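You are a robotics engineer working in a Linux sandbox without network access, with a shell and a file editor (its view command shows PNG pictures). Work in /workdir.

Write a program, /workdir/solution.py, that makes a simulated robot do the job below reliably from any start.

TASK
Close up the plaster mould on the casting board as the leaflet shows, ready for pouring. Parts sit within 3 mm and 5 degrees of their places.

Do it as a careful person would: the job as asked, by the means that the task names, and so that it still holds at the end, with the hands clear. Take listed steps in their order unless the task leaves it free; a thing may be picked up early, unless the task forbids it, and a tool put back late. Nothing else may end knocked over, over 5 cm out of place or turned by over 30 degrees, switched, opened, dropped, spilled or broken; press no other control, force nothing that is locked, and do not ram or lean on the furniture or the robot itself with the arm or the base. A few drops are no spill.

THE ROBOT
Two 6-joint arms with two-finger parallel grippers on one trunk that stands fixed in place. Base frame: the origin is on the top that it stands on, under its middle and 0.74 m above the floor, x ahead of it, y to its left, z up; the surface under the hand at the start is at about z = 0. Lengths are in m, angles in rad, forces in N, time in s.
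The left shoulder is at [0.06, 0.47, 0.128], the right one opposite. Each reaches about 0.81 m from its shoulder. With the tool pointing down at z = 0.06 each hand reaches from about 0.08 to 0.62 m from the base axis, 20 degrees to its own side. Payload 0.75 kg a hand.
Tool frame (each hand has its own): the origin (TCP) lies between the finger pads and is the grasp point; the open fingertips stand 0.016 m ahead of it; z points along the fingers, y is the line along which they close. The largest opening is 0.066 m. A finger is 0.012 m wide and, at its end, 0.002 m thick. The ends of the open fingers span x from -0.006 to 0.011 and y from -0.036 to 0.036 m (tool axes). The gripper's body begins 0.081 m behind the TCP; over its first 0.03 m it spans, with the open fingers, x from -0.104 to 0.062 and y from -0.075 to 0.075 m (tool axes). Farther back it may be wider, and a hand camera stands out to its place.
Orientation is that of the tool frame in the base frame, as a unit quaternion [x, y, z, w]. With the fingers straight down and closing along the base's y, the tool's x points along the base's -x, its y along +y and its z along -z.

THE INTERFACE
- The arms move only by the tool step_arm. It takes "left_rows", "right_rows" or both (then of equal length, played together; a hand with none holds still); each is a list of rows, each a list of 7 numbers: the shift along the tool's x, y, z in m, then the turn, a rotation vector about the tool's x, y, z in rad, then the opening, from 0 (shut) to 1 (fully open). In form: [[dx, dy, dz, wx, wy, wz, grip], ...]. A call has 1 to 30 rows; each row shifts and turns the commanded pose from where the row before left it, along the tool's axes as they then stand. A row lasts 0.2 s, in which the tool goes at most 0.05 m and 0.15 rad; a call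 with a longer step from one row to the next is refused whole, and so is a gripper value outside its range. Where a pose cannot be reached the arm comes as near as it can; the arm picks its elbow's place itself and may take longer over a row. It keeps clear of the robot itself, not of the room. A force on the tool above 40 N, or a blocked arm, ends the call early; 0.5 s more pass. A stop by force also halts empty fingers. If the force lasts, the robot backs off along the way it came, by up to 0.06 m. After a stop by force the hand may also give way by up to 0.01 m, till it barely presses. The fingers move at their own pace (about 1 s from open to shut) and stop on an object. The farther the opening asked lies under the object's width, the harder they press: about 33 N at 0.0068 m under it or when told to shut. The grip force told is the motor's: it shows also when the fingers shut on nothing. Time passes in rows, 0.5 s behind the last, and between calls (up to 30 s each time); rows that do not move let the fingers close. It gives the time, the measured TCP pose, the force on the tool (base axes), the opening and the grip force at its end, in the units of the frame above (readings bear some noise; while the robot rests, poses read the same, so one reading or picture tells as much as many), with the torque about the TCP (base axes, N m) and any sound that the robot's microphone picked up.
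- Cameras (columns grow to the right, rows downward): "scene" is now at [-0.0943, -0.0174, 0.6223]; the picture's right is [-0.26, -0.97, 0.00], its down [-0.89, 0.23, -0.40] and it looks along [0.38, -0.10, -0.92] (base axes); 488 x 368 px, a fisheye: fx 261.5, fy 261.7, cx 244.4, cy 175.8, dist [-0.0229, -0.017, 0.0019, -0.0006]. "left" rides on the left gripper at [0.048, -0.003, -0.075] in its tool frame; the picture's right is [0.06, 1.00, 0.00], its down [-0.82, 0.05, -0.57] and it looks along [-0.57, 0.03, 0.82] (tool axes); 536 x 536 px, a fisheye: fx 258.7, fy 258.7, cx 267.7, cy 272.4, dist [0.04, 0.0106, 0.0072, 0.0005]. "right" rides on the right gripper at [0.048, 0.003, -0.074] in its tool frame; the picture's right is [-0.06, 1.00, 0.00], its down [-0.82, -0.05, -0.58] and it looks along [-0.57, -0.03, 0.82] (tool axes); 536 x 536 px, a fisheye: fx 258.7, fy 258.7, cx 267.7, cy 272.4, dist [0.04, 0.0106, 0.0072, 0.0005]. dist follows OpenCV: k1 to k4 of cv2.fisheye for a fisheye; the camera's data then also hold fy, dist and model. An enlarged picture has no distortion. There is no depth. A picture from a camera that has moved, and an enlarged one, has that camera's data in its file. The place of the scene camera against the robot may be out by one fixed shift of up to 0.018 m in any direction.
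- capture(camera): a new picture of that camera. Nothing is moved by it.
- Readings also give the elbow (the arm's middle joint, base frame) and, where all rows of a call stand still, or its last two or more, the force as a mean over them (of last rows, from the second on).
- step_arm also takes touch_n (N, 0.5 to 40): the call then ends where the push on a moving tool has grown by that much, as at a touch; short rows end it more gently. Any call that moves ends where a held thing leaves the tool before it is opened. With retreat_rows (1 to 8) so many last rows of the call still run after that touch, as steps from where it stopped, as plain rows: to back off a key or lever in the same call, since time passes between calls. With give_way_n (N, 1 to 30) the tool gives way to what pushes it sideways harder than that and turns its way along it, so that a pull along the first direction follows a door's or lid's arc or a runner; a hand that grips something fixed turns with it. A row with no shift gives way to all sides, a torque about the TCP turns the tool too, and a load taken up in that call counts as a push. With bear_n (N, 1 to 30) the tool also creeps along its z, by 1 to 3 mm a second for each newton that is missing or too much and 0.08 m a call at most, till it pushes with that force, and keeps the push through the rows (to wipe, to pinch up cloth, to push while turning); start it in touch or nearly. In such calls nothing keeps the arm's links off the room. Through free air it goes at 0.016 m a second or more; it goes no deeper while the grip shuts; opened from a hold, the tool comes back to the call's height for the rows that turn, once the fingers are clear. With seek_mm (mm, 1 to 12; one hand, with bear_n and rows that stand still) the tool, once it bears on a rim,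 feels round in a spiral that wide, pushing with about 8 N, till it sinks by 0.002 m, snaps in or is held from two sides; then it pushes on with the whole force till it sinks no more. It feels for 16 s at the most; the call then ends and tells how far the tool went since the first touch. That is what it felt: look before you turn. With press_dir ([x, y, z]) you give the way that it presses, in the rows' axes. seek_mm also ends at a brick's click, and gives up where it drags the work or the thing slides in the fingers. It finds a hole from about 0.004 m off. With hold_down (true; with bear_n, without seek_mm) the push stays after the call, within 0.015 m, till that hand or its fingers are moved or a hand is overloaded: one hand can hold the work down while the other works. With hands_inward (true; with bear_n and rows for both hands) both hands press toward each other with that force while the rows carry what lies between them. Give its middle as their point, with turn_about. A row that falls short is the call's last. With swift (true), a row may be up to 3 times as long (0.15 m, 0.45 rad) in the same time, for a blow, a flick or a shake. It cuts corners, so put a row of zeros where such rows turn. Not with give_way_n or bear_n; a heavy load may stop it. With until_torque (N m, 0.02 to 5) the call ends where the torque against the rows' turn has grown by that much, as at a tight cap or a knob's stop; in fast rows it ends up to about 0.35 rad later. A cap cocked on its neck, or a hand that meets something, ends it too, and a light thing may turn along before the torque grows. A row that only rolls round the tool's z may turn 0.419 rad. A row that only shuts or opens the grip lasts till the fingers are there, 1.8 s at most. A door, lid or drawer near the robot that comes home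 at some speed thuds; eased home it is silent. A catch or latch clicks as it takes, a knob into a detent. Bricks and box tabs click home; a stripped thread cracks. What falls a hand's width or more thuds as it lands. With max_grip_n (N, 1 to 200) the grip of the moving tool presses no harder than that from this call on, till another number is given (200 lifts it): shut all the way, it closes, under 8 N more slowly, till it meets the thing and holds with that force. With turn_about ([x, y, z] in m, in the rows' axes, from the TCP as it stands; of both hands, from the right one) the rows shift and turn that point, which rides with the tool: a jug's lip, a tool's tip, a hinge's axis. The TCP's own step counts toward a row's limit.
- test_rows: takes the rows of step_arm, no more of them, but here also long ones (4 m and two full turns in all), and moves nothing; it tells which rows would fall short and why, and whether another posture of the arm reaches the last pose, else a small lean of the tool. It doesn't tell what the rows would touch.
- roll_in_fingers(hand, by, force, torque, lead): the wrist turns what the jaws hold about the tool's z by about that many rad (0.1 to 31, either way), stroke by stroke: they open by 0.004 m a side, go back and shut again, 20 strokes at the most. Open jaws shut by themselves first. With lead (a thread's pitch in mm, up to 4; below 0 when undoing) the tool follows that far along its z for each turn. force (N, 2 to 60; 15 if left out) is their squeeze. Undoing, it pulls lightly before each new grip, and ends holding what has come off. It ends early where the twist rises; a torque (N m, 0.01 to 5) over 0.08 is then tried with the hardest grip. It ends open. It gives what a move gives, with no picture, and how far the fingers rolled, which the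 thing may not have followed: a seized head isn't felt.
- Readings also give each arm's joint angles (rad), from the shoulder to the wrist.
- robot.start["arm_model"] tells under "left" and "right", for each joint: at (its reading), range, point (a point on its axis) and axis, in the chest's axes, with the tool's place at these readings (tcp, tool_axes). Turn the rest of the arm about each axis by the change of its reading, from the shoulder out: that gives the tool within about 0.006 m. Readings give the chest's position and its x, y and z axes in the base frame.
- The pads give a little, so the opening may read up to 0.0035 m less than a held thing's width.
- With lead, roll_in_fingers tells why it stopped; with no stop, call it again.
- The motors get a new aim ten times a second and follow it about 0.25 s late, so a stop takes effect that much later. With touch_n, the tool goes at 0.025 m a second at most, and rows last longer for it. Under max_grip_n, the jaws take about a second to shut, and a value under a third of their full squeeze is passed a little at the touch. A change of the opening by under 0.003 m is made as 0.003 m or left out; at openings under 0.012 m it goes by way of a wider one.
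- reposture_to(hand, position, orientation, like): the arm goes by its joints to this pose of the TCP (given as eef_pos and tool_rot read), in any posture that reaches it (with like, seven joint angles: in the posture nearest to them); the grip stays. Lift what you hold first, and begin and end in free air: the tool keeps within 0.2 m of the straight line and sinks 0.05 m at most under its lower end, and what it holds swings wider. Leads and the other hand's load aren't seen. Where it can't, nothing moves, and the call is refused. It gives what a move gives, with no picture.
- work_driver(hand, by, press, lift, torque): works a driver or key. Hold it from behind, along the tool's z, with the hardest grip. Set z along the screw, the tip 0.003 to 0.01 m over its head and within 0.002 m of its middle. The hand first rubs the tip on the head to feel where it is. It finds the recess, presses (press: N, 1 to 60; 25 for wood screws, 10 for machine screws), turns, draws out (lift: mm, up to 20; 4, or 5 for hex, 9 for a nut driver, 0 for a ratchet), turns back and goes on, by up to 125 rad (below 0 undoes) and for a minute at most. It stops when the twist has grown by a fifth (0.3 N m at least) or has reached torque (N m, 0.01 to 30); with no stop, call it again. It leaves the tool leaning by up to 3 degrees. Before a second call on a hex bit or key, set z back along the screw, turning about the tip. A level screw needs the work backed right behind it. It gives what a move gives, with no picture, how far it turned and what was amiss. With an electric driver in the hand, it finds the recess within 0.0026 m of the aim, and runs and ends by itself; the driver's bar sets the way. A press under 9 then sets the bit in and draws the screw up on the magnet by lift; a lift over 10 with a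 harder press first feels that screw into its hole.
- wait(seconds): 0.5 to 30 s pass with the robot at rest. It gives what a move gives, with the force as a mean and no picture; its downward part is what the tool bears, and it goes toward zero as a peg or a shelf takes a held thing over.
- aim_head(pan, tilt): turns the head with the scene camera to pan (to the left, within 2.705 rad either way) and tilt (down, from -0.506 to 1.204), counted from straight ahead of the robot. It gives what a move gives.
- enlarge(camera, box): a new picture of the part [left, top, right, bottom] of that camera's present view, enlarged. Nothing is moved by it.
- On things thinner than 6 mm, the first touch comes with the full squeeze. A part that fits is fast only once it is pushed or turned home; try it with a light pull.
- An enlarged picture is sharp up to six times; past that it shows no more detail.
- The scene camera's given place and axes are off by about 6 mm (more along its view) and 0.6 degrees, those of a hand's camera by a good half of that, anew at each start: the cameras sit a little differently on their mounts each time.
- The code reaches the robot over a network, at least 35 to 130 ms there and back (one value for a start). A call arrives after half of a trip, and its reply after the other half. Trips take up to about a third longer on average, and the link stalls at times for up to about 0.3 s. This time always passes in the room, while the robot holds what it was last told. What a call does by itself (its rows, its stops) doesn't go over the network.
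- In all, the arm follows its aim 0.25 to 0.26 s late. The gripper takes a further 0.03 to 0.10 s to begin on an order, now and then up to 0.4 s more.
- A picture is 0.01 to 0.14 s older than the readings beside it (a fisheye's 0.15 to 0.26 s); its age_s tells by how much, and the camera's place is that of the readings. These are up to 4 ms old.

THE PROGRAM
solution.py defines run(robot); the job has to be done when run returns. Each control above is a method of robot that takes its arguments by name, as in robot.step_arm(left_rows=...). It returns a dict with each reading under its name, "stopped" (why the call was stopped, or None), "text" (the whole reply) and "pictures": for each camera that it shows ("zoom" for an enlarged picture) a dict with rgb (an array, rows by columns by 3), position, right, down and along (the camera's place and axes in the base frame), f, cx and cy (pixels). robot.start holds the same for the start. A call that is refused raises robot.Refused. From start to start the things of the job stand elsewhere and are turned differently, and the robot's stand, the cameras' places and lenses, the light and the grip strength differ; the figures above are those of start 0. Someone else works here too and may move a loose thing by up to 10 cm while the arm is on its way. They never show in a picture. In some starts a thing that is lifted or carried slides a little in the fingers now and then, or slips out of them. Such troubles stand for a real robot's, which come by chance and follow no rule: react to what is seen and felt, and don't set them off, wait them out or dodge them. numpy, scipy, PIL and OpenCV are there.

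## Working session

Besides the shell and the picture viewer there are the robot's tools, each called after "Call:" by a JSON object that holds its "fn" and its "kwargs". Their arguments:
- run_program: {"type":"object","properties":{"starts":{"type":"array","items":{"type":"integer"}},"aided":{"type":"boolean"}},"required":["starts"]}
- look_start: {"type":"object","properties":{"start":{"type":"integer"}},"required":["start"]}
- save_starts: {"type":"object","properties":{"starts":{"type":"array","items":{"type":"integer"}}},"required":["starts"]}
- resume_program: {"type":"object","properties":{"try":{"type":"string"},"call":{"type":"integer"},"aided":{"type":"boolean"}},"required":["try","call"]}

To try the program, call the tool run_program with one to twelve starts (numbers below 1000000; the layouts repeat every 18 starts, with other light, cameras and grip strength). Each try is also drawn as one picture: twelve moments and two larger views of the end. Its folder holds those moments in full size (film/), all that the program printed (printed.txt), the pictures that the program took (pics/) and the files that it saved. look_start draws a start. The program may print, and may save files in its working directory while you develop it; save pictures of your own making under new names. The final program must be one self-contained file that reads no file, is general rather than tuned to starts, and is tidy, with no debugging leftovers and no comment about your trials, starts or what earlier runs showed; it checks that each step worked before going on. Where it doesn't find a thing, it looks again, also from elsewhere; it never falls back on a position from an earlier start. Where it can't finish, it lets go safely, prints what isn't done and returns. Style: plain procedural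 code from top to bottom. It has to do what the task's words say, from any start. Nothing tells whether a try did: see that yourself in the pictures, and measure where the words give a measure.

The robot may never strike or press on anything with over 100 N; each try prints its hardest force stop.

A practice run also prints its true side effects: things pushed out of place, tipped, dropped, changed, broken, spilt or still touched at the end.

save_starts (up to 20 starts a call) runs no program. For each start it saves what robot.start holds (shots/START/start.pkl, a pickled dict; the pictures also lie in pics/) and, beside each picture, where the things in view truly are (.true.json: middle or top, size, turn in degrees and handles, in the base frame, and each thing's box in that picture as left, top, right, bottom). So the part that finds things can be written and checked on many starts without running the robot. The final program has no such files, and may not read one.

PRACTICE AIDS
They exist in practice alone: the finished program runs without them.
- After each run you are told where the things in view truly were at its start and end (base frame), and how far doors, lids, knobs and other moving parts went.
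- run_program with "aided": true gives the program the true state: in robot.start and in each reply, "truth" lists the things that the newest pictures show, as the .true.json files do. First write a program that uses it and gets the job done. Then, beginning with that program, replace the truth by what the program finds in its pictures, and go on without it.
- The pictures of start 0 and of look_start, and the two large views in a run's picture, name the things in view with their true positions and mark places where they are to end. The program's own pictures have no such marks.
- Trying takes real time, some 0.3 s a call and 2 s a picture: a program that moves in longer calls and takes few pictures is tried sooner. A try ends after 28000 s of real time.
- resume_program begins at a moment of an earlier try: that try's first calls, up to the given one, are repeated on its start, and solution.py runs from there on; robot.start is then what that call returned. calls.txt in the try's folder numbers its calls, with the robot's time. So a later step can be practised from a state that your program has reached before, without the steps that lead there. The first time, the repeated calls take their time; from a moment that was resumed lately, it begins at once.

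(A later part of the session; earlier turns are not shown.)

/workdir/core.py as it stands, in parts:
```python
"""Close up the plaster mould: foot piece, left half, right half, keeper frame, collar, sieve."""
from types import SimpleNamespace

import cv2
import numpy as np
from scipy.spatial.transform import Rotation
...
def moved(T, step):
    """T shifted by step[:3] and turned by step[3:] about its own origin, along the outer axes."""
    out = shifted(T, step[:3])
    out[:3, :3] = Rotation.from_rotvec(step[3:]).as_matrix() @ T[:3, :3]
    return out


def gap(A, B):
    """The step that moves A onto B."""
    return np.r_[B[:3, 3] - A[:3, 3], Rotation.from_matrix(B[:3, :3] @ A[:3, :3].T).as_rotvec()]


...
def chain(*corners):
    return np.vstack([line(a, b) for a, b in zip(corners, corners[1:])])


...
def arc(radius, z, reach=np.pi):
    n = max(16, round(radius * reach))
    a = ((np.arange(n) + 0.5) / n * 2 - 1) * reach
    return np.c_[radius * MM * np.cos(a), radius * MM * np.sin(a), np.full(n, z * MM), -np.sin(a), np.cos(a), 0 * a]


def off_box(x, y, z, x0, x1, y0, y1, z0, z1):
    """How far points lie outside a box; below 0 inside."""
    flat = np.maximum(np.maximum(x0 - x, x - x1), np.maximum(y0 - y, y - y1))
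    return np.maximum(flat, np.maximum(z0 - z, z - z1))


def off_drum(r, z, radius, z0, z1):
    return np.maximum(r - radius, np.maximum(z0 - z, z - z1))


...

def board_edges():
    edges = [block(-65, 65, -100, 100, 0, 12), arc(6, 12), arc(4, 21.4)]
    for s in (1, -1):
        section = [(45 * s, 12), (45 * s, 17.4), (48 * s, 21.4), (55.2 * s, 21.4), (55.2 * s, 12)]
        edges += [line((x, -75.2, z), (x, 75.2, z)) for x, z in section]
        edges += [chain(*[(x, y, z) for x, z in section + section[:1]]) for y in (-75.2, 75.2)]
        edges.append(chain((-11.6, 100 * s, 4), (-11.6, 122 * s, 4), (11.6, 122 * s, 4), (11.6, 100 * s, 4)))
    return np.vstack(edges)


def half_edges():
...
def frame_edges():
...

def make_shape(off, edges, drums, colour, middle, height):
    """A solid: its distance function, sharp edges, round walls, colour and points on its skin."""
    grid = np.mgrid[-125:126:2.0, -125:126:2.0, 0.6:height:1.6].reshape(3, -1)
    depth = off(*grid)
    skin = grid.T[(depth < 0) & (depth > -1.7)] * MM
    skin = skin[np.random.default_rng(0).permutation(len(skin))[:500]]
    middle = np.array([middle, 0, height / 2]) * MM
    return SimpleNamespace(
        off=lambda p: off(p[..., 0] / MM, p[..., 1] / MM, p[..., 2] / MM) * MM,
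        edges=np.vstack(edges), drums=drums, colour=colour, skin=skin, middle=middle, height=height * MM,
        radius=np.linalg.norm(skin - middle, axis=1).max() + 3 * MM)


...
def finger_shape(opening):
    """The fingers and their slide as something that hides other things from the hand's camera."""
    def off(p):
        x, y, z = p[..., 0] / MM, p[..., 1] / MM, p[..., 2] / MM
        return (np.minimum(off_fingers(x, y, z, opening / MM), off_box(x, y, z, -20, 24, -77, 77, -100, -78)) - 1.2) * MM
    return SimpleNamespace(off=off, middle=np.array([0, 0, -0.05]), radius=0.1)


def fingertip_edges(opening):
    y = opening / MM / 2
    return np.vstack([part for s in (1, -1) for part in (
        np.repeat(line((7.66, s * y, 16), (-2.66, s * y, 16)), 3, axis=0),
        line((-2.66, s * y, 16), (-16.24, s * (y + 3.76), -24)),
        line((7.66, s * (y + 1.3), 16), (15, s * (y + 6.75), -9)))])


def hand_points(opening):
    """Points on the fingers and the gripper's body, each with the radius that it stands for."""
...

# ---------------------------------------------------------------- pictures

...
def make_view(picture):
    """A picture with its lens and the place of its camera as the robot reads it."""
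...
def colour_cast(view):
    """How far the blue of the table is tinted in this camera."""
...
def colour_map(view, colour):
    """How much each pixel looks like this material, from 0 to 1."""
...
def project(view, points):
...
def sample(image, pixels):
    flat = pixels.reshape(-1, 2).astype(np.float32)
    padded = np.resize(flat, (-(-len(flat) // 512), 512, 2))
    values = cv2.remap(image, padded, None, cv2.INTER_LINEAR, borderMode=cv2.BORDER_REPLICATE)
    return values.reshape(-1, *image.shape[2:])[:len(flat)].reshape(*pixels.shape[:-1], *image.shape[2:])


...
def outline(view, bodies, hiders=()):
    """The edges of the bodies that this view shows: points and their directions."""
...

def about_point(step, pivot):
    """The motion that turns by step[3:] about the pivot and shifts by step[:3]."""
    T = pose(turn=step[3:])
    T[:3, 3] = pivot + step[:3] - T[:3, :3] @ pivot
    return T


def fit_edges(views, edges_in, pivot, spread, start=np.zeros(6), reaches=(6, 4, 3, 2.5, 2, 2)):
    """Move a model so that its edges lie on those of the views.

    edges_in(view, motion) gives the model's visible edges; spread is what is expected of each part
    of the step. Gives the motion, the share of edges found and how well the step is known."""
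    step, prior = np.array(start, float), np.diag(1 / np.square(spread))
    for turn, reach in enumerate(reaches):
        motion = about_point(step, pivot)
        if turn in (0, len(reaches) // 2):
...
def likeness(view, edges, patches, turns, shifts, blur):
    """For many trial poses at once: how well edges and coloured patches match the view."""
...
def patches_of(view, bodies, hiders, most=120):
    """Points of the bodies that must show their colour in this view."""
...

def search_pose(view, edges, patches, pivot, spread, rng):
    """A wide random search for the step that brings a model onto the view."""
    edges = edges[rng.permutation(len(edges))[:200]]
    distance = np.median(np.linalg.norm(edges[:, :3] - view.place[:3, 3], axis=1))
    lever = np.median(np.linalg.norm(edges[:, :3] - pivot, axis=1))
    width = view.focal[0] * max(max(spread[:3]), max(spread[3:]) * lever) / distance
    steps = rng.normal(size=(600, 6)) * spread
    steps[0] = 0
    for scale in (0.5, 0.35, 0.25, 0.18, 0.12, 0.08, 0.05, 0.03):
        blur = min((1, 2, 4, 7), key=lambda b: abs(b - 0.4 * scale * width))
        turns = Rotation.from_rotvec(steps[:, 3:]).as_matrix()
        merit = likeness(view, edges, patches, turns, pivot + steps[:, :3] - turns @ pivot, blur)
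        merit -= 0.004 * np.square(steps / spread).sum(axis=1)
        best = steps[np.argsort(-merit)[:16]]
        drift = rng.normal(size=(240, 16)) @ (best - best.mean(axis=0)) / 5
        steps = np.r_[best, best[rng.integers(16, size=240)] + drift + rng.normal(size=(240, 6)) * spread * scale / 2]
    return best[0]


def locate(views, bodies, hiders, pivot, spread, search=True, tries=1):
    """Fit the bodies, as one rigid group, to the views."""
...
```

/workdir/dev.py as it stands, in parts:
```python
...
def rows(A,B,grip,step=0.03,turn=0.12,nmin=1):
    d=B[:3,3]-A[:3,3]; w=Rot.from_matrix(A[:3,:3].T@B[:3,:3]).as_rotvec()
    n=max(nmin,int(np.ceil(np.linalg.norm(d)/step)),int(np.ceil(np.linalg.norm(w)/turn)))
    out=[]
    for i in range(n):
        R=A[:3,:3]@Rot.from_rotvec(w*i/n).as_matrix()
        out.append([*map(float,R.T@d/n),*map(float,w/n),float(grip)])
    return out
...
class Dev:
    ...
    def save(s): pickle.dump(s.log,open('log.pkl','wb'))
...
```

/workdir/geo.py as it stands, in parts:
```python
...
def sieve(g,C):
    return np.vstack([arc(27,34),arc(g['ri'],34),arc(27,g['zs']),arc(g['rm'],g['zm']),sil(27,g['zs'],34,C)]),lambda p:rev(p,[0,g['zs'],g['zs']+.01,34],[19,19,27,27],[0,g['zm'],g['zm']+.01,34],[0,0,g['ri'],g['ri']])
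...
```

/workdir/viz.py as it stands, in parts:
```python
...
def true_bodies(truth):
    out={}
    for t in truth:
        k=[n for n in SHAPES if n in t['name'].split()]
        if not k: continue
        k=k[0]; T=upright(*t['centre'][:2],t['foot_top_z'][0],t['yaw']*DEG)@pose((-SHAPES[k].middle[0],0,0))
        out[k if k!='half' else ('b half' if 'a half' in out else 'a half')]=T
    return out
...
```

```bash
cd /workdir && cp core.py core_old.py && cat > src/00_head.py <<'E'
"""Close up the plaster mould: foot piece, left half, right half, keeper frame, collar, sieve.

The head camera finds the things on the table. Each arm then measures its own errors against the
board with its hand camera, which also guides every grasp, guides every placing and checks the result.
"""
from types import SimpleNamespace

import cv2
import numpy as np
from scipy.optimize import least_squares
from scipy.spatial.transform import Rotation

MM = 0.001
DEG = np.pi / 180
UP = np.array([0.0, 0.0, 1.0])


class Setback(Exception):
    """Something went wrong that a fresh look and another attempt may put right."""


# ---------------------------------------------------------------- poses (4 x 4, single or stacked)

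inverse = np.linalg.inv


def joined(turn, place):
    place = np.asarray(place, float)
    T = np.zeros((*np.broadcast_shapes(turn.shape[:-2], place.shape[:-1]), 4, 4))
    T[..., :3, :3], T[..., :3, 3], T[..., 3, 3] = turn, place, 1
    return T


def about(axis, angle):
    return Rotation.from_rotvec(np.multiply.outer(angle, np.eye(3)[axis])).as_matrix()


def pose(place=(0, 0, 0), turn=(0, 0, 0)):
    return joined(Rotation.from_rotvec(turn).as_matrix(), place)


def upright(x, y, z=0.0, yaw=0.0):
    return joined(about(2, yaw), (x, y, z))


def carried(T, points):
    return points @ T[:3, :3].T + T[:3, 3]


def raised(T, by):
    return joined(T[..., :3, :3], T[..., :3, 3] + by * UP)


def backed(T, by):
    return joined(T[..., :3, :3], T[..., :3, 3] - by * T[..., :3, 2])


def moved(T, step):
    """T shifted by step[:3] and turned by step[3:] about its own origin, along the outer axes."""
    return joined(Rotation.from_rotvec(step[..., 3:]).as_matrix() @ T[:3, :3], T[:3, 3] + step[..., :3])


def about_point(step, pivot):
    """The motion that turns by step[3:] about the pivot and shifts by step[:3]."""
    return moved(pose(pivot), step) @ pose(-pivot)


def gap(A, B):
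    """The step that moves A onto B."""
    turn = Rotation.from_matrix(B[..., :3, :3] @ np.swapaxes(A[..., :3, :3], -1, -2)).as_rotvec()
    return np.concatenate([B[..., :3, 3] - A[..., :3, 3], turn], axis=-1)


def yaw_of(T):
    return np.arctan2(T[..., 1, 0] - T[..., 0, 1], T[..., 0, 0] + T[..., 1, 1])


def tilt_of(T):
    return np.arccos(np.clip(T[2, 2], -1, 1))


def wrapped(angle):
    return (angle + np.pi) % (2 * np.pi) - np.pi


def norm(v):
    return np.linalg.norm(v, axis=-1)
E
python3 - <<'E'
import re
s=open('/workdir/src/10_shapes.py').read()
i=s.index('def make_shape'); 
s=s[:i]+'''def make_shape(off, edges, colour, low, high, drums=(), yaws=(0,)):
    """A solid: distance function, sharp edges, round walls, colour, skin points and the yaws that look unlike."""
    low, high = np.array(low, float), np.array(high, float)
    cloud = np.random.default_rng(0).uniform(low, high, (60000, 3))
    skin = cloud[np.abs(off(*cloud.T) + 0.8) < 0.8][:400] * MM
    return SimpleNamespace(
        off=lambda p: off(p[..., 0] / MM, p[..., 1] / MM, p[..., 2] / MM) * MM,
        edges=np.vstack(edges), drums=drums, colour=colour, skin=skin, yaws=np.array(yaws) * DEG,
        middle=(low + high) / 2 * MM, radius=norm(high - low) / 2 * MM, round=len(yaws) == 1)


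SHAPES = {
    "board": make_shape(off_board, [board_edges()], "wood", (-65, -122, 0), (65, 122, 22), [(6, 12, 19.4)],
                        range(-90, 90, 6)),
    "foot": make_shape(off_foot, [arc(24, 0), arc(24, 17), arc(14, 18), arc(10.5, 22)], "white",
                       (-24, -24, 0), (24, 24, 22), [(24, 0, 17)]),
    "half": make_shape(off_half, [half_edges()], "white", (0, -44, 0), (42, 44, 78), (), range(0, 360, 10)),
    "frame": make_shape(off_frame, [frame_edges()], "red", (-76, -55, 0), (76, 55, 14), (), range(0, 180, 6)),
    "collar": make_shape(off_collar, [arc(29, 26), arc(29, 6.5), arc(22.4, 26), arc(20.4, 24), arc(20.4, 0), arc(26, 1.5)],
                         "white", (-29, -29, 0), (29, 29, 26), [(29, 6.5, 26)]),
    "sieve": make_shape(off_sieve, [arc(27, 34), arc(24, 34), arc(27, 8), arc(18, 11.2)], "green",
                        (-27, -27, 0), (27, 27, 34), [(27, 8, 34)]),
    "beaker": make_shape(lambda x, y, z: off_drum(np.hypot(x, y), z, 35, 0, 95), [arc(35, 0), arc(35, 95)], "white",
                         (-35, -35, 0), (35, 35, 95), [(35, 0, 95)]),
    "leaflet": make_shape(off_leaflet, [chain((0, -210, 0), (0, 210, 0), (159, 210, 265), (159, -210, 265), (0, -210, 0))],
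                          "white", (0, -210, 0), (188, 210, 265), (), range(-40, 41, 4)),
    "stand": SimpleNamespace(off=lambda p: off_stand(*np.moveaxis(p, -1, 0) / MM) * MM, middle=np.zeros(3), radius=0.7),
}


def shape_of(name):
    return SHAPES[name.split()[-1]]
'''
s=s.replace('''def board_edges():''','''def off_leaflet(x, y, z):
    return np.maximum(off_box(x, y, z, 0, 188, -210, 210, 0, 265), 0.514 * z - 0.857 * x)


def off_stand(x, y, z):
    """The head's pole and the feet of the two arms."""
    pole = np.minimum(off_drum(np.hypot(x, y), z, 50, 0, 60), off_drum(np.hypot(x + 0.3 * (z - 60), y), z, 32, 0, 600))
    r = np.hypot(x - 60, np.abs(y) - 470)
    return np.minimum(pole, np.minimum(off_drum(r, z, 108, 0, 22), off_drum(r, z, 78, 0, 160)))


def board_edges():''')
open('/workdir/src/10_shapes.py','w').write(s)
s=open('/workdir/src/20_vision.py').read()
i=s.index('def about_point'); j=s.index('def fit_edges'); s=s[:i]+s[j:]
open('/workdir/src/20_vision.py','w').write(s)
E
cat > src/30_kin.py <<'E'


# ---------------------------------------------------------------- arm geometry

UPPER_ARM, FOREARM, HAND = 0.3059, 0.300, 0.1997
ELBOW_SET = np.arctan2(0.06, 0.3)
INWARD_SWING = 1.343            # farther in, the shoulder meets its own stand
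FULL_OPENING = 0.066
CHAIN_TO_TOOL = np.array([[0.0, 0, 1], [0, 1, 0], [-1, 0, 0]])
FINGERS_DOWN = np.diag([-1.0, 1, -1])


def elbow_at(arm, q):
    return arm.shoulder + UPPER_ARM * (about(2, q[..., 0]) @ about(1, q[..., 1] + ELBOW_SET))[..., 2]


def forward(arm, q):
    """The tool's pose at the joint angles q, as the robot reckons it."""
    fore = about(2, q[..., 0]) @ about(1, q[..., 1] + q[..., 2] - np.pi / 2)
    turn = fore @ about(0, q[..., 3]) @ about(1, q[..., 4]) @ about(0, q[..., 5]) @ CHAIN_TO_TOOL
    return joined(turn, elbow_at(arm, q) + FOREARM * fore[..., 0] + HAND * turn[..., 2])


def joints_for(arm, T):
    x, y, z = (T[..., :3, 3] - HAND * T[..., :3, 2] - arm.shoulder).T
    reach = np.sqrt(x * x + y * y + z * z)
    at_shoulder = np.arccos(np.clip((UPPER_ARM ** 2 + reach ** 2 - FOREARM ** 2) / (2 * UPPER_ARM * reach), -1, 1))
    bend = np.arccos(np.clip((reach ** 2 - UPPER_ARM ** 2 - FOREARM ** 2) / (2 * UPPER_ARM * FOREARM), -1, 1))
    q0, q1, q2 = np.arctan2(y, x), np.arctan2(np.hypot(x, y), z) - at_shoulder - ELBOW_SET, bend + ELBOW_SET
    R = about(1, np.pi / 2 - q1 - q2) @ about(2, -q0) @ T[..., :3, :3] @ CHAIN_TO_TOOL.T
    return np.stack([q0, q1, q2, np.arctan2(R[..., 1, 0], -R[..., 2, 0]), np.arccos(np.clip(R[..., 0, 0], -1, 1)),
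                     np.arctan2(R[..., 0, 1], R[..., 0, 2])], axis=-1)


def joint_room(arm, q):
    """Angle left before the nearest joint limit or a stretched joint, scaled to the swing's."""
    inward, q = -arm.side * q[..., 0], q.T
    return np.min([INWARD_SWING - inward, inward + 0.9, (q[1] + 1.7) / 2, (1.15 - q[1]) / 2, (q[2] - 0.6) / 3,
                   (3.0 - q[2]) / 2, (2.6 - abs(q[3])) / 2, (q[4] - 0.25) / 3, (2.15 - q[4]) / 2,
                   (2.95 - abs(q[5])) / 3], axis=0)


# An arm's errors are 18 numbers: the place of its foot, its joints' zeros and the place of its camera.
ERROR_SIZES = np.r_[[12 * MM] * 2, 4 * MM, [0.3 * DEG] * 2, 1 * DEG, [1.5 * DEG] * 3, [3 * DEG] * 3,
                    [2.5 * MM] * 3, [0.5 * DEG] * 3]


def tool_at(arm, q, errors):
    """Where the tool truly is when the joints read q."""
    return about_point(errors[:6], arm.shoulder) @ forward(arm, q + errors[6:12])


def eye_at(arm, q, errors):
    return tool_at(arm, q, errors) @ moved(arm.mount, errors[12:])


def joints_at(arm, T):
    """What the joints read when the tool truly is at T."""
    return joints_for(arm, inverse(about_point(arm.errors[:6], arm.shoulder)) @ T) - arm.errors[6:12]


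def tool_of(arm):
    return tool_at(arm, arm.q, arm.errors)
E
cat > src/40_move.py <<'E'


# ---------------------------------------------------------------- moving an arm

PLAY = np.array([4, 7, 4, 4, 3, 5]) * 1e-3      # how far each aim must lead before friction lets the joint follow


def take_readings(arm, reply):
    angles = np.array(reply[arm.name + "_joint angles"])[[0, 1, 3, 4, 5, 6]]
    arm.q = angles * [-arm.side, 1, 1, -arm.side, 1, -arm.side]
    arm.width = reply[arm.name + "_width"]


def make_arm(start, name, side):
    shoulder = np.add(start["arm_model"][name]["point"][1], start["chest position"])
    arm = SimpleNamespace(name=name, side=side, shoulder=shoulder, errors=np.zeros(18), slack=np.zeros(6),
                          held=None, grip=None, cast=np.zeros(2), parked=False)
    take_readings(arm, start)
    arm.aim, arm.opening = arm.q, min(arm.width, FULL_OPENING)
    arm.mount = inverse(forward(arm, arm.q)) @ make_view(start["pictures"][name]).read
    return arm


def send(cell, arm, rows):
    for first in range(0, len(rows), 30):
        steps = [[*map(float, row), arm.opening / FULL_OPENING] for row in rows[first:first + 30]]
        reply = cell.robot.step_arm(**{arm.name + "_rows": steps})
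        take_readings(arm, reply)
        if arm.held:
            cell.things[arm.held] = tool_of(arm) @ arm.grip
        if reply["stopped"] or "out of reach" in reply["text"]:
            arm.aim, arm.slack = arm.q, np.zeros(6)
            note("HALT", reply["stopped"], [l for l in reply["text"].split("\n") if "reach" in l or "stopped" in l])  #DEV
            raise Setback(f"the {arm.name} arm was stopped: {reply['stopped'] or 'out of reach'}")


def follow(cell, arm, poses):
    """Send the tool from where it truly is through these poses, one row each."""
    aims, last, lead = [arm.aim], arm.q, arm.aim - arm.q - arm.slack
    for q in joints_at(arm, poses):
        arm.slack = np.clip(arm.slack + 4 * (q - last), -PLAY, PLAY)
        aims.append(q + lead + arm.slack)
        last = q
    arm.aim, arm.parked = aims[-1], False
    aims = forward(arm, np.array(aims))
    send(cell, arm, gap(np.eye(4), inverse(aims[:-1]) @ aims[1:]))


def go_straight(cell, arm, T, stride=0.012):
    step = gap(tool_of(arm), T)
    n = 1 + int(max(norm(step[:3]) / stride, norm(step[3:]) / 0.07))
    follow(cell, arm, moved(tool_of(arm), np.outer(np.arange(1, n + 1) / n, step)))


def settle(cell, arm, T, within=0.8 * MM, tries=8):
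    """Go to T through free air, correcting until the readings agree with it."""
    for _ in range(tries):
        miss = gap(tool_of(arm), T)
        level = abs(miss[2]) < 1.5 * within
        if level and norm(miss[:2]) < within and norm(miss[3:]) < 10 * within:
            break
        go_straight(cell, arm, raised(T, -miss[2]) if level else T)
    note("settled", _, fmt(gap(tool_of(arm), T)))  #DEV


def set_opening(cell, arm, opening):
    if opening != arm.opening:
        arm.opening = opening
        send(cell, arm, np.zeros((2, 6)))


# ---------------------------------------------------------------- keeping clear

def clearances(cell, arm, poses, opening, spare=(), grip=None):
    """Room round the hand, the forearm and a held part at each tool pose: to firm things, to all others."""
    balls = hand_points(opening)
    balls[:, 3] += 0.05 * (0.016 - balls[:, 2])
    if grip is not None:
        load = carried(grip, shape_of(arm.held).skin[:150])
        balls = np.vstack([balls, np.c_[load, np.full(len(load), MM)]])
    points = balls[:, :3] @ poses[:, :3, :3].transpose(0, 2, 1) + poses[:, None, :3, 3]
    wrists = backed(poses, HAND)[:, None, :3, 3]
    forearms = wrists + (elbow_at(arm, joints_for(arm, poses))[:, None] - wrists) * np.linspace(0.1, 0.6, 5)[:, None]
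    points, radii = np.hstack([points, forearms]), np.r_[balls[:, 3], [0.045] * 5]
    firm, loose = (points[..., 2] - radii).min(axis=1), np.full(len(poses), 0.1)
    for name, T in cell.things.items():
        if name in spare or name == arm.held:
            continue
        shape = shape_of(name)
        near = norm(points - carried(T, shape.middle)) < shape.radius + radii + 0.05
        room = np.full(near.shape, 0.1)
        room[near] = shape.off(carried(inverse(T), points[near])) - np.broadcast_to(radii, near.shape)[near]
        if name == "board" or name in cell.seated:
            firm = np.minimum(firm, room.min(axis=1))
        else:
            loose = np.minimum(loose, room.min(axis=1))
    return firm, loose


def station(arm, T):
    """A tool pose as wrist place, yaw and lean: lines between such keep a held part upright and in reach."""
    q, turn = joints_for(arm, T), T[:3, :3] @ FINGERS_DOWN
    yaw = q[0] - q[5] + wrapped(yaw_of(turn) - q[0] + q[5])
    lean = Rotation.from_matrix(about(2, -yaw) @ turn).as_rotvec()
    return np.r_[backed(T, HAND)[:3, 3], yaw, lean[:2]]


def poses_at(stations):
    leans = Rotation.from_rotvec(np.c_[stations[:, 4:], np.zeros(len(stations))]).as_matrix()
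    return backed(joined(about(2, stations[:, 3]) @ leans @ FINGERS_DOWN, stations[:, :3]), -HAND)


def leg(a, b, stride):
    """Tool poses along the line between two stations."""
    change = b - a
    n = 1 + int(max((norm(change[:3]) + HAND * norm(change[4:])) / stride, norm(change[3:]) / (4 * stride)))
    return poses_at(a + np.outer(np.arange(1, n + 1) / n, change))


def routes(a, b, low):
    """Ways from station a to b, the short ones first; with a load (low) also the low ones."""
    rng, found = np.random.default_rng(0), [[a, b]]
    tops = poses_at(np.array([a, b]))[:, 2, 3]
    for k in range(400):
        height, share = rng.uniform(tops.min(), max(0.24, tops.max())), rng.uniform(0.15, 0.85)
        first, last = (np.r_[c[:2], c[2] + max(height - top, 0), c[3:]] for c, top in zip((a, b), tops))
        middle = first + np.r_[[share] * 3, [rng.uniform(0, 1)] * 3] * (last - first)
        middle[:2] += rng.normal(size=2) * 0.07
        first, last = (c + rng.choice([0, 0, 0.5]) * (middle - c) * [1, 1, 0, 1, 1, 1] for c in (first, last))
        found.append([a, first, last, b] if k < 30 else [a, first, middle, last, b])

    def cost(route):
        way = poses_at(np.array(route))[:, :3, 3]
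        heights = (way[1:, 2] + way[:-1, 2]) / 2
        return norm(np.diff(way, axis=0)) @ (1 + low * 25 * heights) + 0.02 * len(route)
    return sorted(found, key=cost)


def travel(cell, arm, T, margin=0.016):
    """Go to T by a way that keeps clear of everything known."""
    def room(poses):
        return np.minimum(*clearances(cell, arm, poses, max(arm.width, arm.opening), grip=arm.grip))
    ends = np.array([tool_of(arm), T])
    at_ends, reach = room(ends), min(0.025, joint_room(arm, joints_at(arm, ends)).min() - 0.005)
    best, least = None, np.inf
    for route in routes(station(arm, ends[0]), station(arm, T), arm.held is not None):
        poses = np.vstack([leg(a, b, 0.012) for a, b in zip(route, route[1:])])
        if joint_room(arm, joints_at(arm, poses)).min() < reach:
            continue
        allowed = at_ends - MM + 0.2 * norm(poses[:, None, :3, 3] - ends[:, :3, 3])
        lack = (np.minimum(allowed.min(axis=1), margin) - room(poses)).max()
        if lack < least:
            best, least = route, lack
        if lack <= 0:
            break
    note("travel", arm.name, None if best is None else len(best), round(least * 1000, 1), (at_ends * 1000).round(1))  #DEV
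    if least > 0.4 * margin:
        raise Setback(f"no clear way for the {arm.name} arm")
    for a, b in zip(best, best[1:]):
        if norm(b - a) > MM:
            follow(cell, arm, leg(station(arm, tool_of(arm)), b, 0.015 if arm.held else 0.022))


def parking_place(arm):
    return joined(FINGERS_DOWN, (0.29, 0.47 * arm.side, 0.25))


def park(cell, arm):
    if not arm.parked:
        travel(cell, arm, parking_place(arm))
        arm.parked = True
E
cat > src/50_look.py <<'E'


# ---------------------------------------------------------------- the head camera

LEVEL = np.array([1, 1, 1e-3, 1e-3, 1e-3, 1])       # what a thing that stands on the table is free to do


def bodies_of(cell, names):
    return [(shape_of(name), cell.things[name]) for name in names]


def others_of(cell, names):
    return bodies_of(cell, [name for name in cell.things if name not in (*names, "stand", "leaflet")])


def overview(cell):
    view = make_view(cell.robot.capture(camera="scene")["pictures"]["scene"])
    view.place, view.cast = cell.head_error @ view.read, colour_cast(view)
    return view


def close_up(cell, whole, spot, reach):
    """An enlarged view of the table round this spot."""
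    pixels = project(whole, spot + reach * np.r_[whole.place[:3, :2].T, -whole.place[:3, :2].T])
    box = np.clip([pixels.min(axis=0), pixels.max(axis=0)], 0, whole.rgb.shape[1::-1])
    view = make_view(cell.robot.enlarge(camera="scene", box=[int(b) for b in box.ravel()])["pictures"]["zoom"])
    view.place, view.cast = cell.head_error @ view.read, whole.cast
    return view


def blobs(cell, whole, colour):
    """Middles of the patches of this colour on the table that no known thing accounts for, large ones first."""
    step = 3 * MM
    table = np.dstack([*np.mgrid[-0.1:0.6:step, -0.58:0.58:step]])
    table = np.dstack([table, np.full(table.shape[:2], 0.015)])
    free = colour_map(whole, colour).copy()
    for name, T in cell.things.items():
        if name == "leaflet" or name != "stand" and shape_of(name).colour == colour:
            pixels = project(whole, carried(T, shape_of(name).edges[:, :3])).astype(np.int32)
            cv2.fillConvexPoly(free, cv2.convexHull(pixels), 0)
    mask = cv2.morphologyEx((sample(free, project(whole, table)) > 0.5).astype(np.uint8), cv2.MORPH_OPEN, np.ones((2, 2)))
    _, _, sizes, middles = cv2.connectedComponentsWithStats(mask)
    return [table[round(middles[k, 1]), round(middles[k, 0])] for k in 1 + np.argsort(-sizes[1:, 4])
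            if sizes[k, 4] * step ** 2 > 7e-4]


def best_stance(view, shape, spot, reach, hiders):
    """The upright pose near the spot in which the shape looks most like the view."""
    shifts = np.c_[np.mgrid[-1:1:17j, -1:1:17j].reshape(2, -1).T * reach, np.zeros(17 * 17)]
    turns, best, most = np.tile(np.eye(3), (len(shifts), 1, 1)), None, -1
    for yaw in shape.yaws:
        T = upright(*spot[:2], 0, yaw) @ pose(-shape.middle * [1, 1, 0])
        edges = outline(view, [(shape, T)], hiders)
        if len(edges) >= 10:
            patches = [(shape.colour, carried(T, shape.skin[:60]))]
            merit = likeness(view, edges[::1 + len(edges) // 100], patches, turns, shifts, 4)
            if merit.max() > most:
                best, most = pose(shifts[merit.argmax()]) @ T, merit.max()
    return best


def recognise(cell, view, name, spot, reach, freedom=LEVEL):
    """Pose of the named thing near the spot, and how well it explains the view (0 to 1)."""
    shape, hiders = shape_of(name), others_of(cell, [name])
    T = best_stance(view, shape, spot, reach, hiders)
    if T is None:
        return None, 0
    spread = np.r_[[reach / 8] * 2, 0.012, [0.6 * DEG] * 2, 1e-5 if shape.round else 5 * DEG] * freedom
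    fit = locate([view], [(shape, T)], hiders, carried(T, shape.middle), spread)
    T = fit.motion @ T
    note("recognise", name, T[:2, 3], round(fit.share, 2), round(colour_share(view, shape, T, hiders), 2))  #DEV
    return T, fit.share * min(1, colour_share(view, shape, T, hiders) / 0.6)


def find_board(cell):
    """Find the board, and take the head camera's height and tilt from how it looks."""
    whole = overview(cell)
    for spot in blobs(cell, whole, "wood")[:3]:
        T, merit = recognise(cell, close_up(cell, whole, spot, 0.16), "board", spot, 0.04, np.ones(6))
        if merit > 0.6:
            cell.things["board"] = upright(*T[:2, 3], 0, yaw_of(T))
            cell.head_error = cell.things["board"] @ inverse(T) @ cell.head_error
            return


def find_leaflet(cell):
    whole = overview(cell)
    for spot in blobs(cell, whole, "white")[:2]:
        T, merit = recognise(cell, whole, "leaflet", spot, 0.12, np.ones(6))
        if merit > 0.3:
            cell.things["leaflet"] = upright(*T[:2, 3], 0, yaw_of(T))
            return


def find_things(cell, names):
    """Look over the table for those of the named things whose place is not known."""
    whole, refused = overview(cell), []
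    for colour in ("red", "green", "white"):
        while True:
            missing = [name for name in names if name not in cell.things and shape_of(name).colour == colour]
            spots = [s for s in blobs(cell, whole, colour) if all(norm(s - other) > 0.015 for other in refused)]
            if not missing or not spots:
                break
            view = close_up(cell, whole, spots[0], 0.1)
            kinds = {name.split()[-1]: name for name in reversed(missing)}
            found = {name: recognise(cell, view, name, spots[0], 0.036) for name in kinds.values()}
            name = max(found, key=lambda name: found[name][1])
            if found[name][1] > 0.6:
                cell.things[name] = found[name][0]
            else:
                refused.append(spots[0])


# ---------------------------------------------------------------- the hand cameras

def look(cell, arm):
    take_readings(arm, cell.robot.wait(seconds=0.5))
    view = make_view(cell.robot.capture(camera=arm.name)["pictures"][arm.name])
    view.place, view.cast = eye_at(arm, arm.q, arm.errors), arm.cast
    view.fingers = (finger_shape(arm.width), tool_of(arm))
    if arm.held:
        cell.things[arm.held] = tool_of(arm) @ arm.grip
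    return view


def sight(cell, view, names, shift, turn, pivot=None, tries=1):
    """Fit the named things to a hand's view as one group, allowing about this much shift and turn."""
    bodies = bodies_of(cell, names)
    pivot = carried(bodies[0][1], bodies[0][0].middle) if pivot is None else pivot
    spread = np.r_[np.ones(3) * shift, np.ones(3) * turn]
    if len(names) == 1 and bodies[0][0].round:
        spread[5] = 1e-5
    fit = locate([view], bodies, [*others_of(cell, names), view.fingers], pivot, spread, tries=tries)
    show(cell, view, names, fit)  #DEV
    return fit


def sight_fingertips(cell, arm):
    """Where the camera sits on the hand, from how the fingertips look, and how well that is known."""
    views = []
    for opening in (FULL_OPENING / 2, FULL_OPENING):
        set_opening(cell, arm, opening)
        arm.cast = colour_cast(look(cell, arm))
        view = make_view(cell.robot.enlarge(camera=arm.name, box=[140, 180, 400, 440])["pictures"]["zoom"])
        view.place, view.edges = arm.mount, fingertip_edges(arm.width)
        views.append(view)

    def edges_in(view, motion):
        return np.c_[carried(motion, view.edges[:, :3]), view.edges[:, 3:] @ motion[:3, :3].T]
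    fit = fit_edges(views, edges_in, arm.mount[:3, 3], ERROR_SIZES[12:], reaches=(24, 18, 12, 8, 5, 4, 3, 3))
    note("fingertips", round(fit.share, 2), fmt(gap(arm.mount, inverse(fit.motion) @ arm.mount)))  #DEV
    return inverse(fit.motion) @ arm.mount, weights_of(fit.known * (fit.share > 0.5) + np.eye(6), 0.2 * MM, 0.1 * DEG)


def weights_of(known, shift, turn):
    """Weights for the misfit of a sighting, which is trusted no better than to this shift and turn."""
    return np.linalg.cholesky(inverse(inverse(known) + np.diag([shift ** 2] * 3 + [turn ** 2] * 3))).T


def viewpoints(cell, arm, count):
    """Safe tool poses, as unlike as can be, from which the hand's camera sees the board."""
    rng, board = np.random.default_rng(1), cell.things["board"][:3, 3]
    places = board + rng.uniform((-0.03, -0.03, 0.15), (0.15, 0.3, 0.21), (3000, 3)) * [1, arm.side, 1]
    leans = Rotation.from_rotvec(rng.uniform(-0.5, 0.5, (3000, 3)) * [1, 1, 0]).as_matrix()
    poses = joined(leans @ about(2, rng.uniform(-np.pi, np.pi, 3000)) @ FINGERS_DOWN, places)
    ray = (inverse(poses @ arm.mount) @ np.r_[board, 1])[:, :3]
    ray /= norm(ray)[:, None]
    poses = poses[(joint_room(arm, joints_for(arm, poses)) > 0.12) & (ray[:, 2] > 0.85) & (ray[:, 1] < 0.05)]
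    poses = poses[np.minimum(*clearances(cell, arm, poses, FULL_OPENING)) > 0.045]
    q = joints_for(arm, poses) * [3, 2, 2, 1.5, 1.5, 0.5]
    chosen = [np.argmin(norm(poses[:, :3, 3] - board))]
    while len(chosen) < count:
        chosen.append(np.argmax(norm(q[:, None] - q[chosen]).min(axis=1)))
    return poses[[chosen[0], *sorted(chosen[1:], key=lambda k: q[k, 5])]]


def measure_arm(cell, arm):
    """Work out the arm's errors from how the fingertips and the board look to its camera."""
    mount, mount_weights = sight_fingertips(cell, arm)
    angles, eyes, weights = [], [], []

    def misfit(errors):
        seen = np.array(weights) @ gap(np.array(eyes), eye_at(arm, np.array(angles), errors))[..., None]
        return np.r_[errors / ERROR_SIZES, mount_weights @ gap(mount, moved(arm.mount, errors[12:])), seen.ravel()]
    for T in viewpoints(cell, arm, 9):
        travel(cell, arm, T, 0.035)
        view = look(cell, arm)
        doubt = 1 if len(eyes) < 3 else 0.4
        fit = sight(cell, view, ["board"], 15 * MM * doubt, 3 * DEG * doubt, view.place[:3, 3], tries=3)
        if fit.share > 0.6 and fit.hits > 100:
            angles.append(arm.q)
            eyes.append(inverse(fit.motion) @ view.place)
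            weights.append(weights_of(fit.known, 0.4 * MM, 0.12 * DEG))
            arm.errors = least_squares(misfit, arm.errors, x_scale=ERROR_SIZES, loss="soft_l1", f_scale=2).x
    note("errors", arm.name, fmt(arm.errors[:6]), (arm.errors[6:12] / DEG).round(2), fmt(arm.errors[12:]), misfit(arm.errors)[18:].std().round(2))  #DEV
    if len(eyes) < 5:
        raise Setback(f"the {arm.name} hand's camera does not make out the board")
E
python3 - <<'E'
s=open('/workdir/src/20_vision.py').read()
s=s.replace('''def search_pose(''','''def colour_share(view, shape, T, hiders):
    """How much of the body shows its own colour."""
    patches = patches_of(view, [(shape, T)], hiders)
    return sample(colour_map(view, shape.colour), project(view, patches[0][1])).mean() if patches else 0


def search_pose(''')
open('/workdir/src/20_vision.py','w').write(s)
E
cat > build.sh <<'E'
#!/bin/bash
cd /workdir; cat src/*.py > core.py; grep -v '#DEV$' core.py > final.py
E
cat > hooks.py <<'E'
# development hooks: logging, overlays, truth
import core, time, pickle, os, cv2, numpy as np
from PIL import Image
from core import *
np.set_printoptions(precision=4,suppress=True,linewidth=200)
S=SimpleNamespace(t=0,n=0,truth={},log=None,pics=0,t0=time.time(),cell=None,saved=[])
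def fmt(g): return np.r_[g[:3]/MM,g[3:]/DEG].round(1)
def note(*a):
    if S.log is None: S.log=open('log.txt','w')
    print(f'[{S.n} {S.t:.0f}s {time.time()-S.t0:.0f}]',*a,file=S.log,flush=True)
def draw(view,bodies,hiders=(),col=(255,0,255),im=None):
    im=np.clip(view.rgb,0,255).astype('u1').copy() if im is None else im
    for u in project(view,outline(view,bodies,hiders)[:,:3]): cv2.circle(im,tuple(int(round(a*8)) for a in u),5,col,-1,cv2.LINE_AA,3)
    return im
def show(cell,view,names,fit):
    S.pics+=1
    note('sight',S.pics,names,round(fit.share,2),fit.hits,fmt(fit.step),'col',round(float(colour_share(view,shape_of(names[0]),fit.motion@cell.things[names[0]],[*others_of(cell,names),view.fingers])),2))
    im=draw(view,[(s,fit.motion@T) for s,T in bodies_of(cell,names)],[*others_of(cell,names),view.fingers])
    cv2.putText(im,f'{S.pics} {names[0]} {fit.share:.2f}',(4,18),0,.6,(255,255,0),2)
    os.makedirs('ov',exist_ok=True); Image.fromarray(im).save(f'ov/{S.pics:03d}.jpg',quality=88)
class Spy:
    def __init__(s,robot): s.r=robot; s.start=robot.start; s.Refused=robot.Refused; s.keep(robot.start)
    def keep(s,r):
        S.t=r.get('time_s',S.t)
        if r.get('truth'): S.truth=r['truth']
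        S.last=r
    def __getattr__(s,k):
        f=getattr(s.r,k)
        def g(**kw):
            r=f(**kw); S.n+=1; s.keep(r)
            for l in r.get('text','').split('\n'):
                if any(w in l for w in ('sound','thud','click','heard','crack')): note('SOUND',l)
            return r
        return g
def true_pose(name,near):
    k=name.split()[-1]; best=None
    for t in S.truth:
        if k in t['name'].split():
            T=upright(*t['centre'][:2],t['foot_top_z'][0],t['yaw']*DEG)@pose((-SHAPES[k].middle[0],0,0))
            if k=='leaflet': T=upright(*t['centre'][:2],0,(t['yaw']+90)*DEG)@pose((-.091,0,0))
            if best is None or norm(T[:3,3]-near[:3,3])<norm(best[0][:3,3]-near[:3,3]): best=(T,t['tilt'])
    return best
def truth_note(cell,name):
    b=true_pose(name,cell.things[name])
    if b: note('truth',name,b[0][:3,3],round(yaw_of(b[0])/DEG),'tilt',b[1],'err',fmt(gap(b[0],cell.things[name])))
core.note=note; core.fmt=fmt; core.show=show; core.truth_note=truth_note
E
cat > src/90_run.py <<'E'


# ---------------------------------------------------------------- the job

PARTS = ("foot", "left half", "right half", "frame", "collar", "sieve")


def clear_the_view(cell):
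    """Take both hands out to their own sides, the outer one first."""
    for arm in sorted(cell.arms, key=lambda arm: -arm.side * tool_of(arm)[1, 3]):
        here = tool_of(arm)
        go_straight(cell, arm, joined(here[:3, :3], (min(here[0, 3], 0.29), here[1, 3], max(here[2, 3], 0.25))), 0.02)
        park(cell, arm)


def prepare(robot):
    cell = SimpleNamespace(robot=robot, things={"stand": np.eye(4)}, seated=[], head_error=np.eye(4),
                           arms=[make_arm(robot.start, "left", 1), make_arm(robot.start, "right", -1)])
    clear_the_view(cell)
    robot.aim_head(pan=0.0, tilt=1.2)
    robot.wait(seconds=0.5)
    find_board(cell)
    find_leaflet(cell)
    find_things(cell, (*PARTS, "beaker"))
    return cell
E
./build.sh; cat > solution.py <<'E'
import sys; sys.path.insert(0,'/workdir')
from hooks import *
def run(robot):
    cell=prepare(Spy(robot)); cell.robot.capture(camera='scene')
    for n in cell.things:
        if n not in('stand','board'): truth_note(cell,n)
    print([n for n in (*PARTS,'beaker','leaflet','board') if n not in cell.things],cell.things['board'][:2,3])
    for arm in cell.arms:
        measure_arm(cell,arm); park(cell,arm)
E
python3 -c "
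import time;t=time.time();import core;print(time.time()-t,{k:len(getattr(s,'skin',[])) for k,s in core.SHAPES.items()})"
```

```text
0.3730132579803467 {'board': 400, 'foot': 400, 'half': 400, 'frame': 400, 'collar': 400, 'sieve': 400, 'beaker': 400, 'leaflet': 400, 'stand': 0}
```

Call:
{"fn": "run_program", "kwargs": {"starts": [0,22], "aided": true}}

```text
start 0: the program ran to its end; ended at 150 s after 95 calls; force stops 0; side effects: none; picture: runs/012_start0/film.png
truly, at the start (base frame, m): plaster foot piece middle [0.154, 0.163, 0.011], turned 132.0 degrees; mould half middle [0.184, -0.339, 0.039], turned 102.0 degrees; mould half middle [0.11, 0.252, 0.039], turned -103.0 degrees; red keeper frame middle [0.078, -0.211, 0.007], turned 10.0 degrees; pouring collar middle [0.013, 0.167, 0.013], turned -171.0 degrees; green cup sieve middle [0.219, 0.402, 0.017], turned -70.0 degrees; slip-cast beaker middle [0.52, 0.49, 0.048], turned -90.0 degrees; plaster mould leaflet middle [0.423, 0.098, 0.133], turned -87.0 degrees
truly, at the end (base frame, m): plaster foot piece middle [0.154, 0.163, 0.011], turned 132.0 degrees; mould half middle [0.184, -0.339, 0.039], turned 102.0 degrees; mould half middle [0.11, 0.252, 0.039], turned -103.0 degrees; red keeper frame middle [0.078, -0.211, 0.007], turned 10.0 degrees; pouring collar middle [0.013, 0.167, 0.013], turned -171.0 degrees; green cup sieve middle [0.219, 0.402, 0.017], turned -70.0 degrees; slip-cast beaker middle [0.52, 0.49, 0.048], turned -90.0 degrees; plaster mould leaflet middle [0.423, 0.098, 0.133], turned -87.0 degrees
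['beaker'] [0.1428 0.0057]

start 22: the program ran to its end; ended at 151 s after 95 calls; force stops 0; side effects: none; picture: runs/012_start22/film.png
truly, at the start (base frame, m): plaster foot piece middle [0.282, 0.087, 0.011], turned -97.0 degrees; mould half middle [0.249, -0.194, 0.039], turned 7.0 degrees; mould half middle [0.239, 0.248, 0.039], turned 104.0 degrees; red keeper frame middle [0.068, -0.295, 0.007], turned 146.0 degrees; pouring collar middle [0.104, 0.23, 0.013], turned 78.0 degrees; green cup sieve middle [0.256, 0.004, 0.017], turned 96.0 degrees; plaster mould leaflet middle [0.445, -0.021, 0.133], turned -97.0 degrees; slip-cast beaker middle [0.52, 0.49, 0.048], turned -90.0 degrees
truly, at the end (base frame, m): plaster foot piece middle [0.282, 0.087, 0.011], turned -97.0 degrees; mould half middle [0.249, -0.194, 0.039], turned 7.0 degrees; mould half middle [0.239, 0.248, 0.039], turned 104.0 degrees; red keeper frame middle [0.068, -0.295, 0.007], turned 146.0 degrees; pouring collar middle [0.104, 0.23, 0.013], turned 78.0 degrees; green cup sieve middle [0.256, 0.004, 0.017], turned 96.0 degrees; slip-cast beaker middle [0.52, 0.49, 0.048], turned -90.0 degrees
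['beaker'] [ 0.1327 -0.0083]
```

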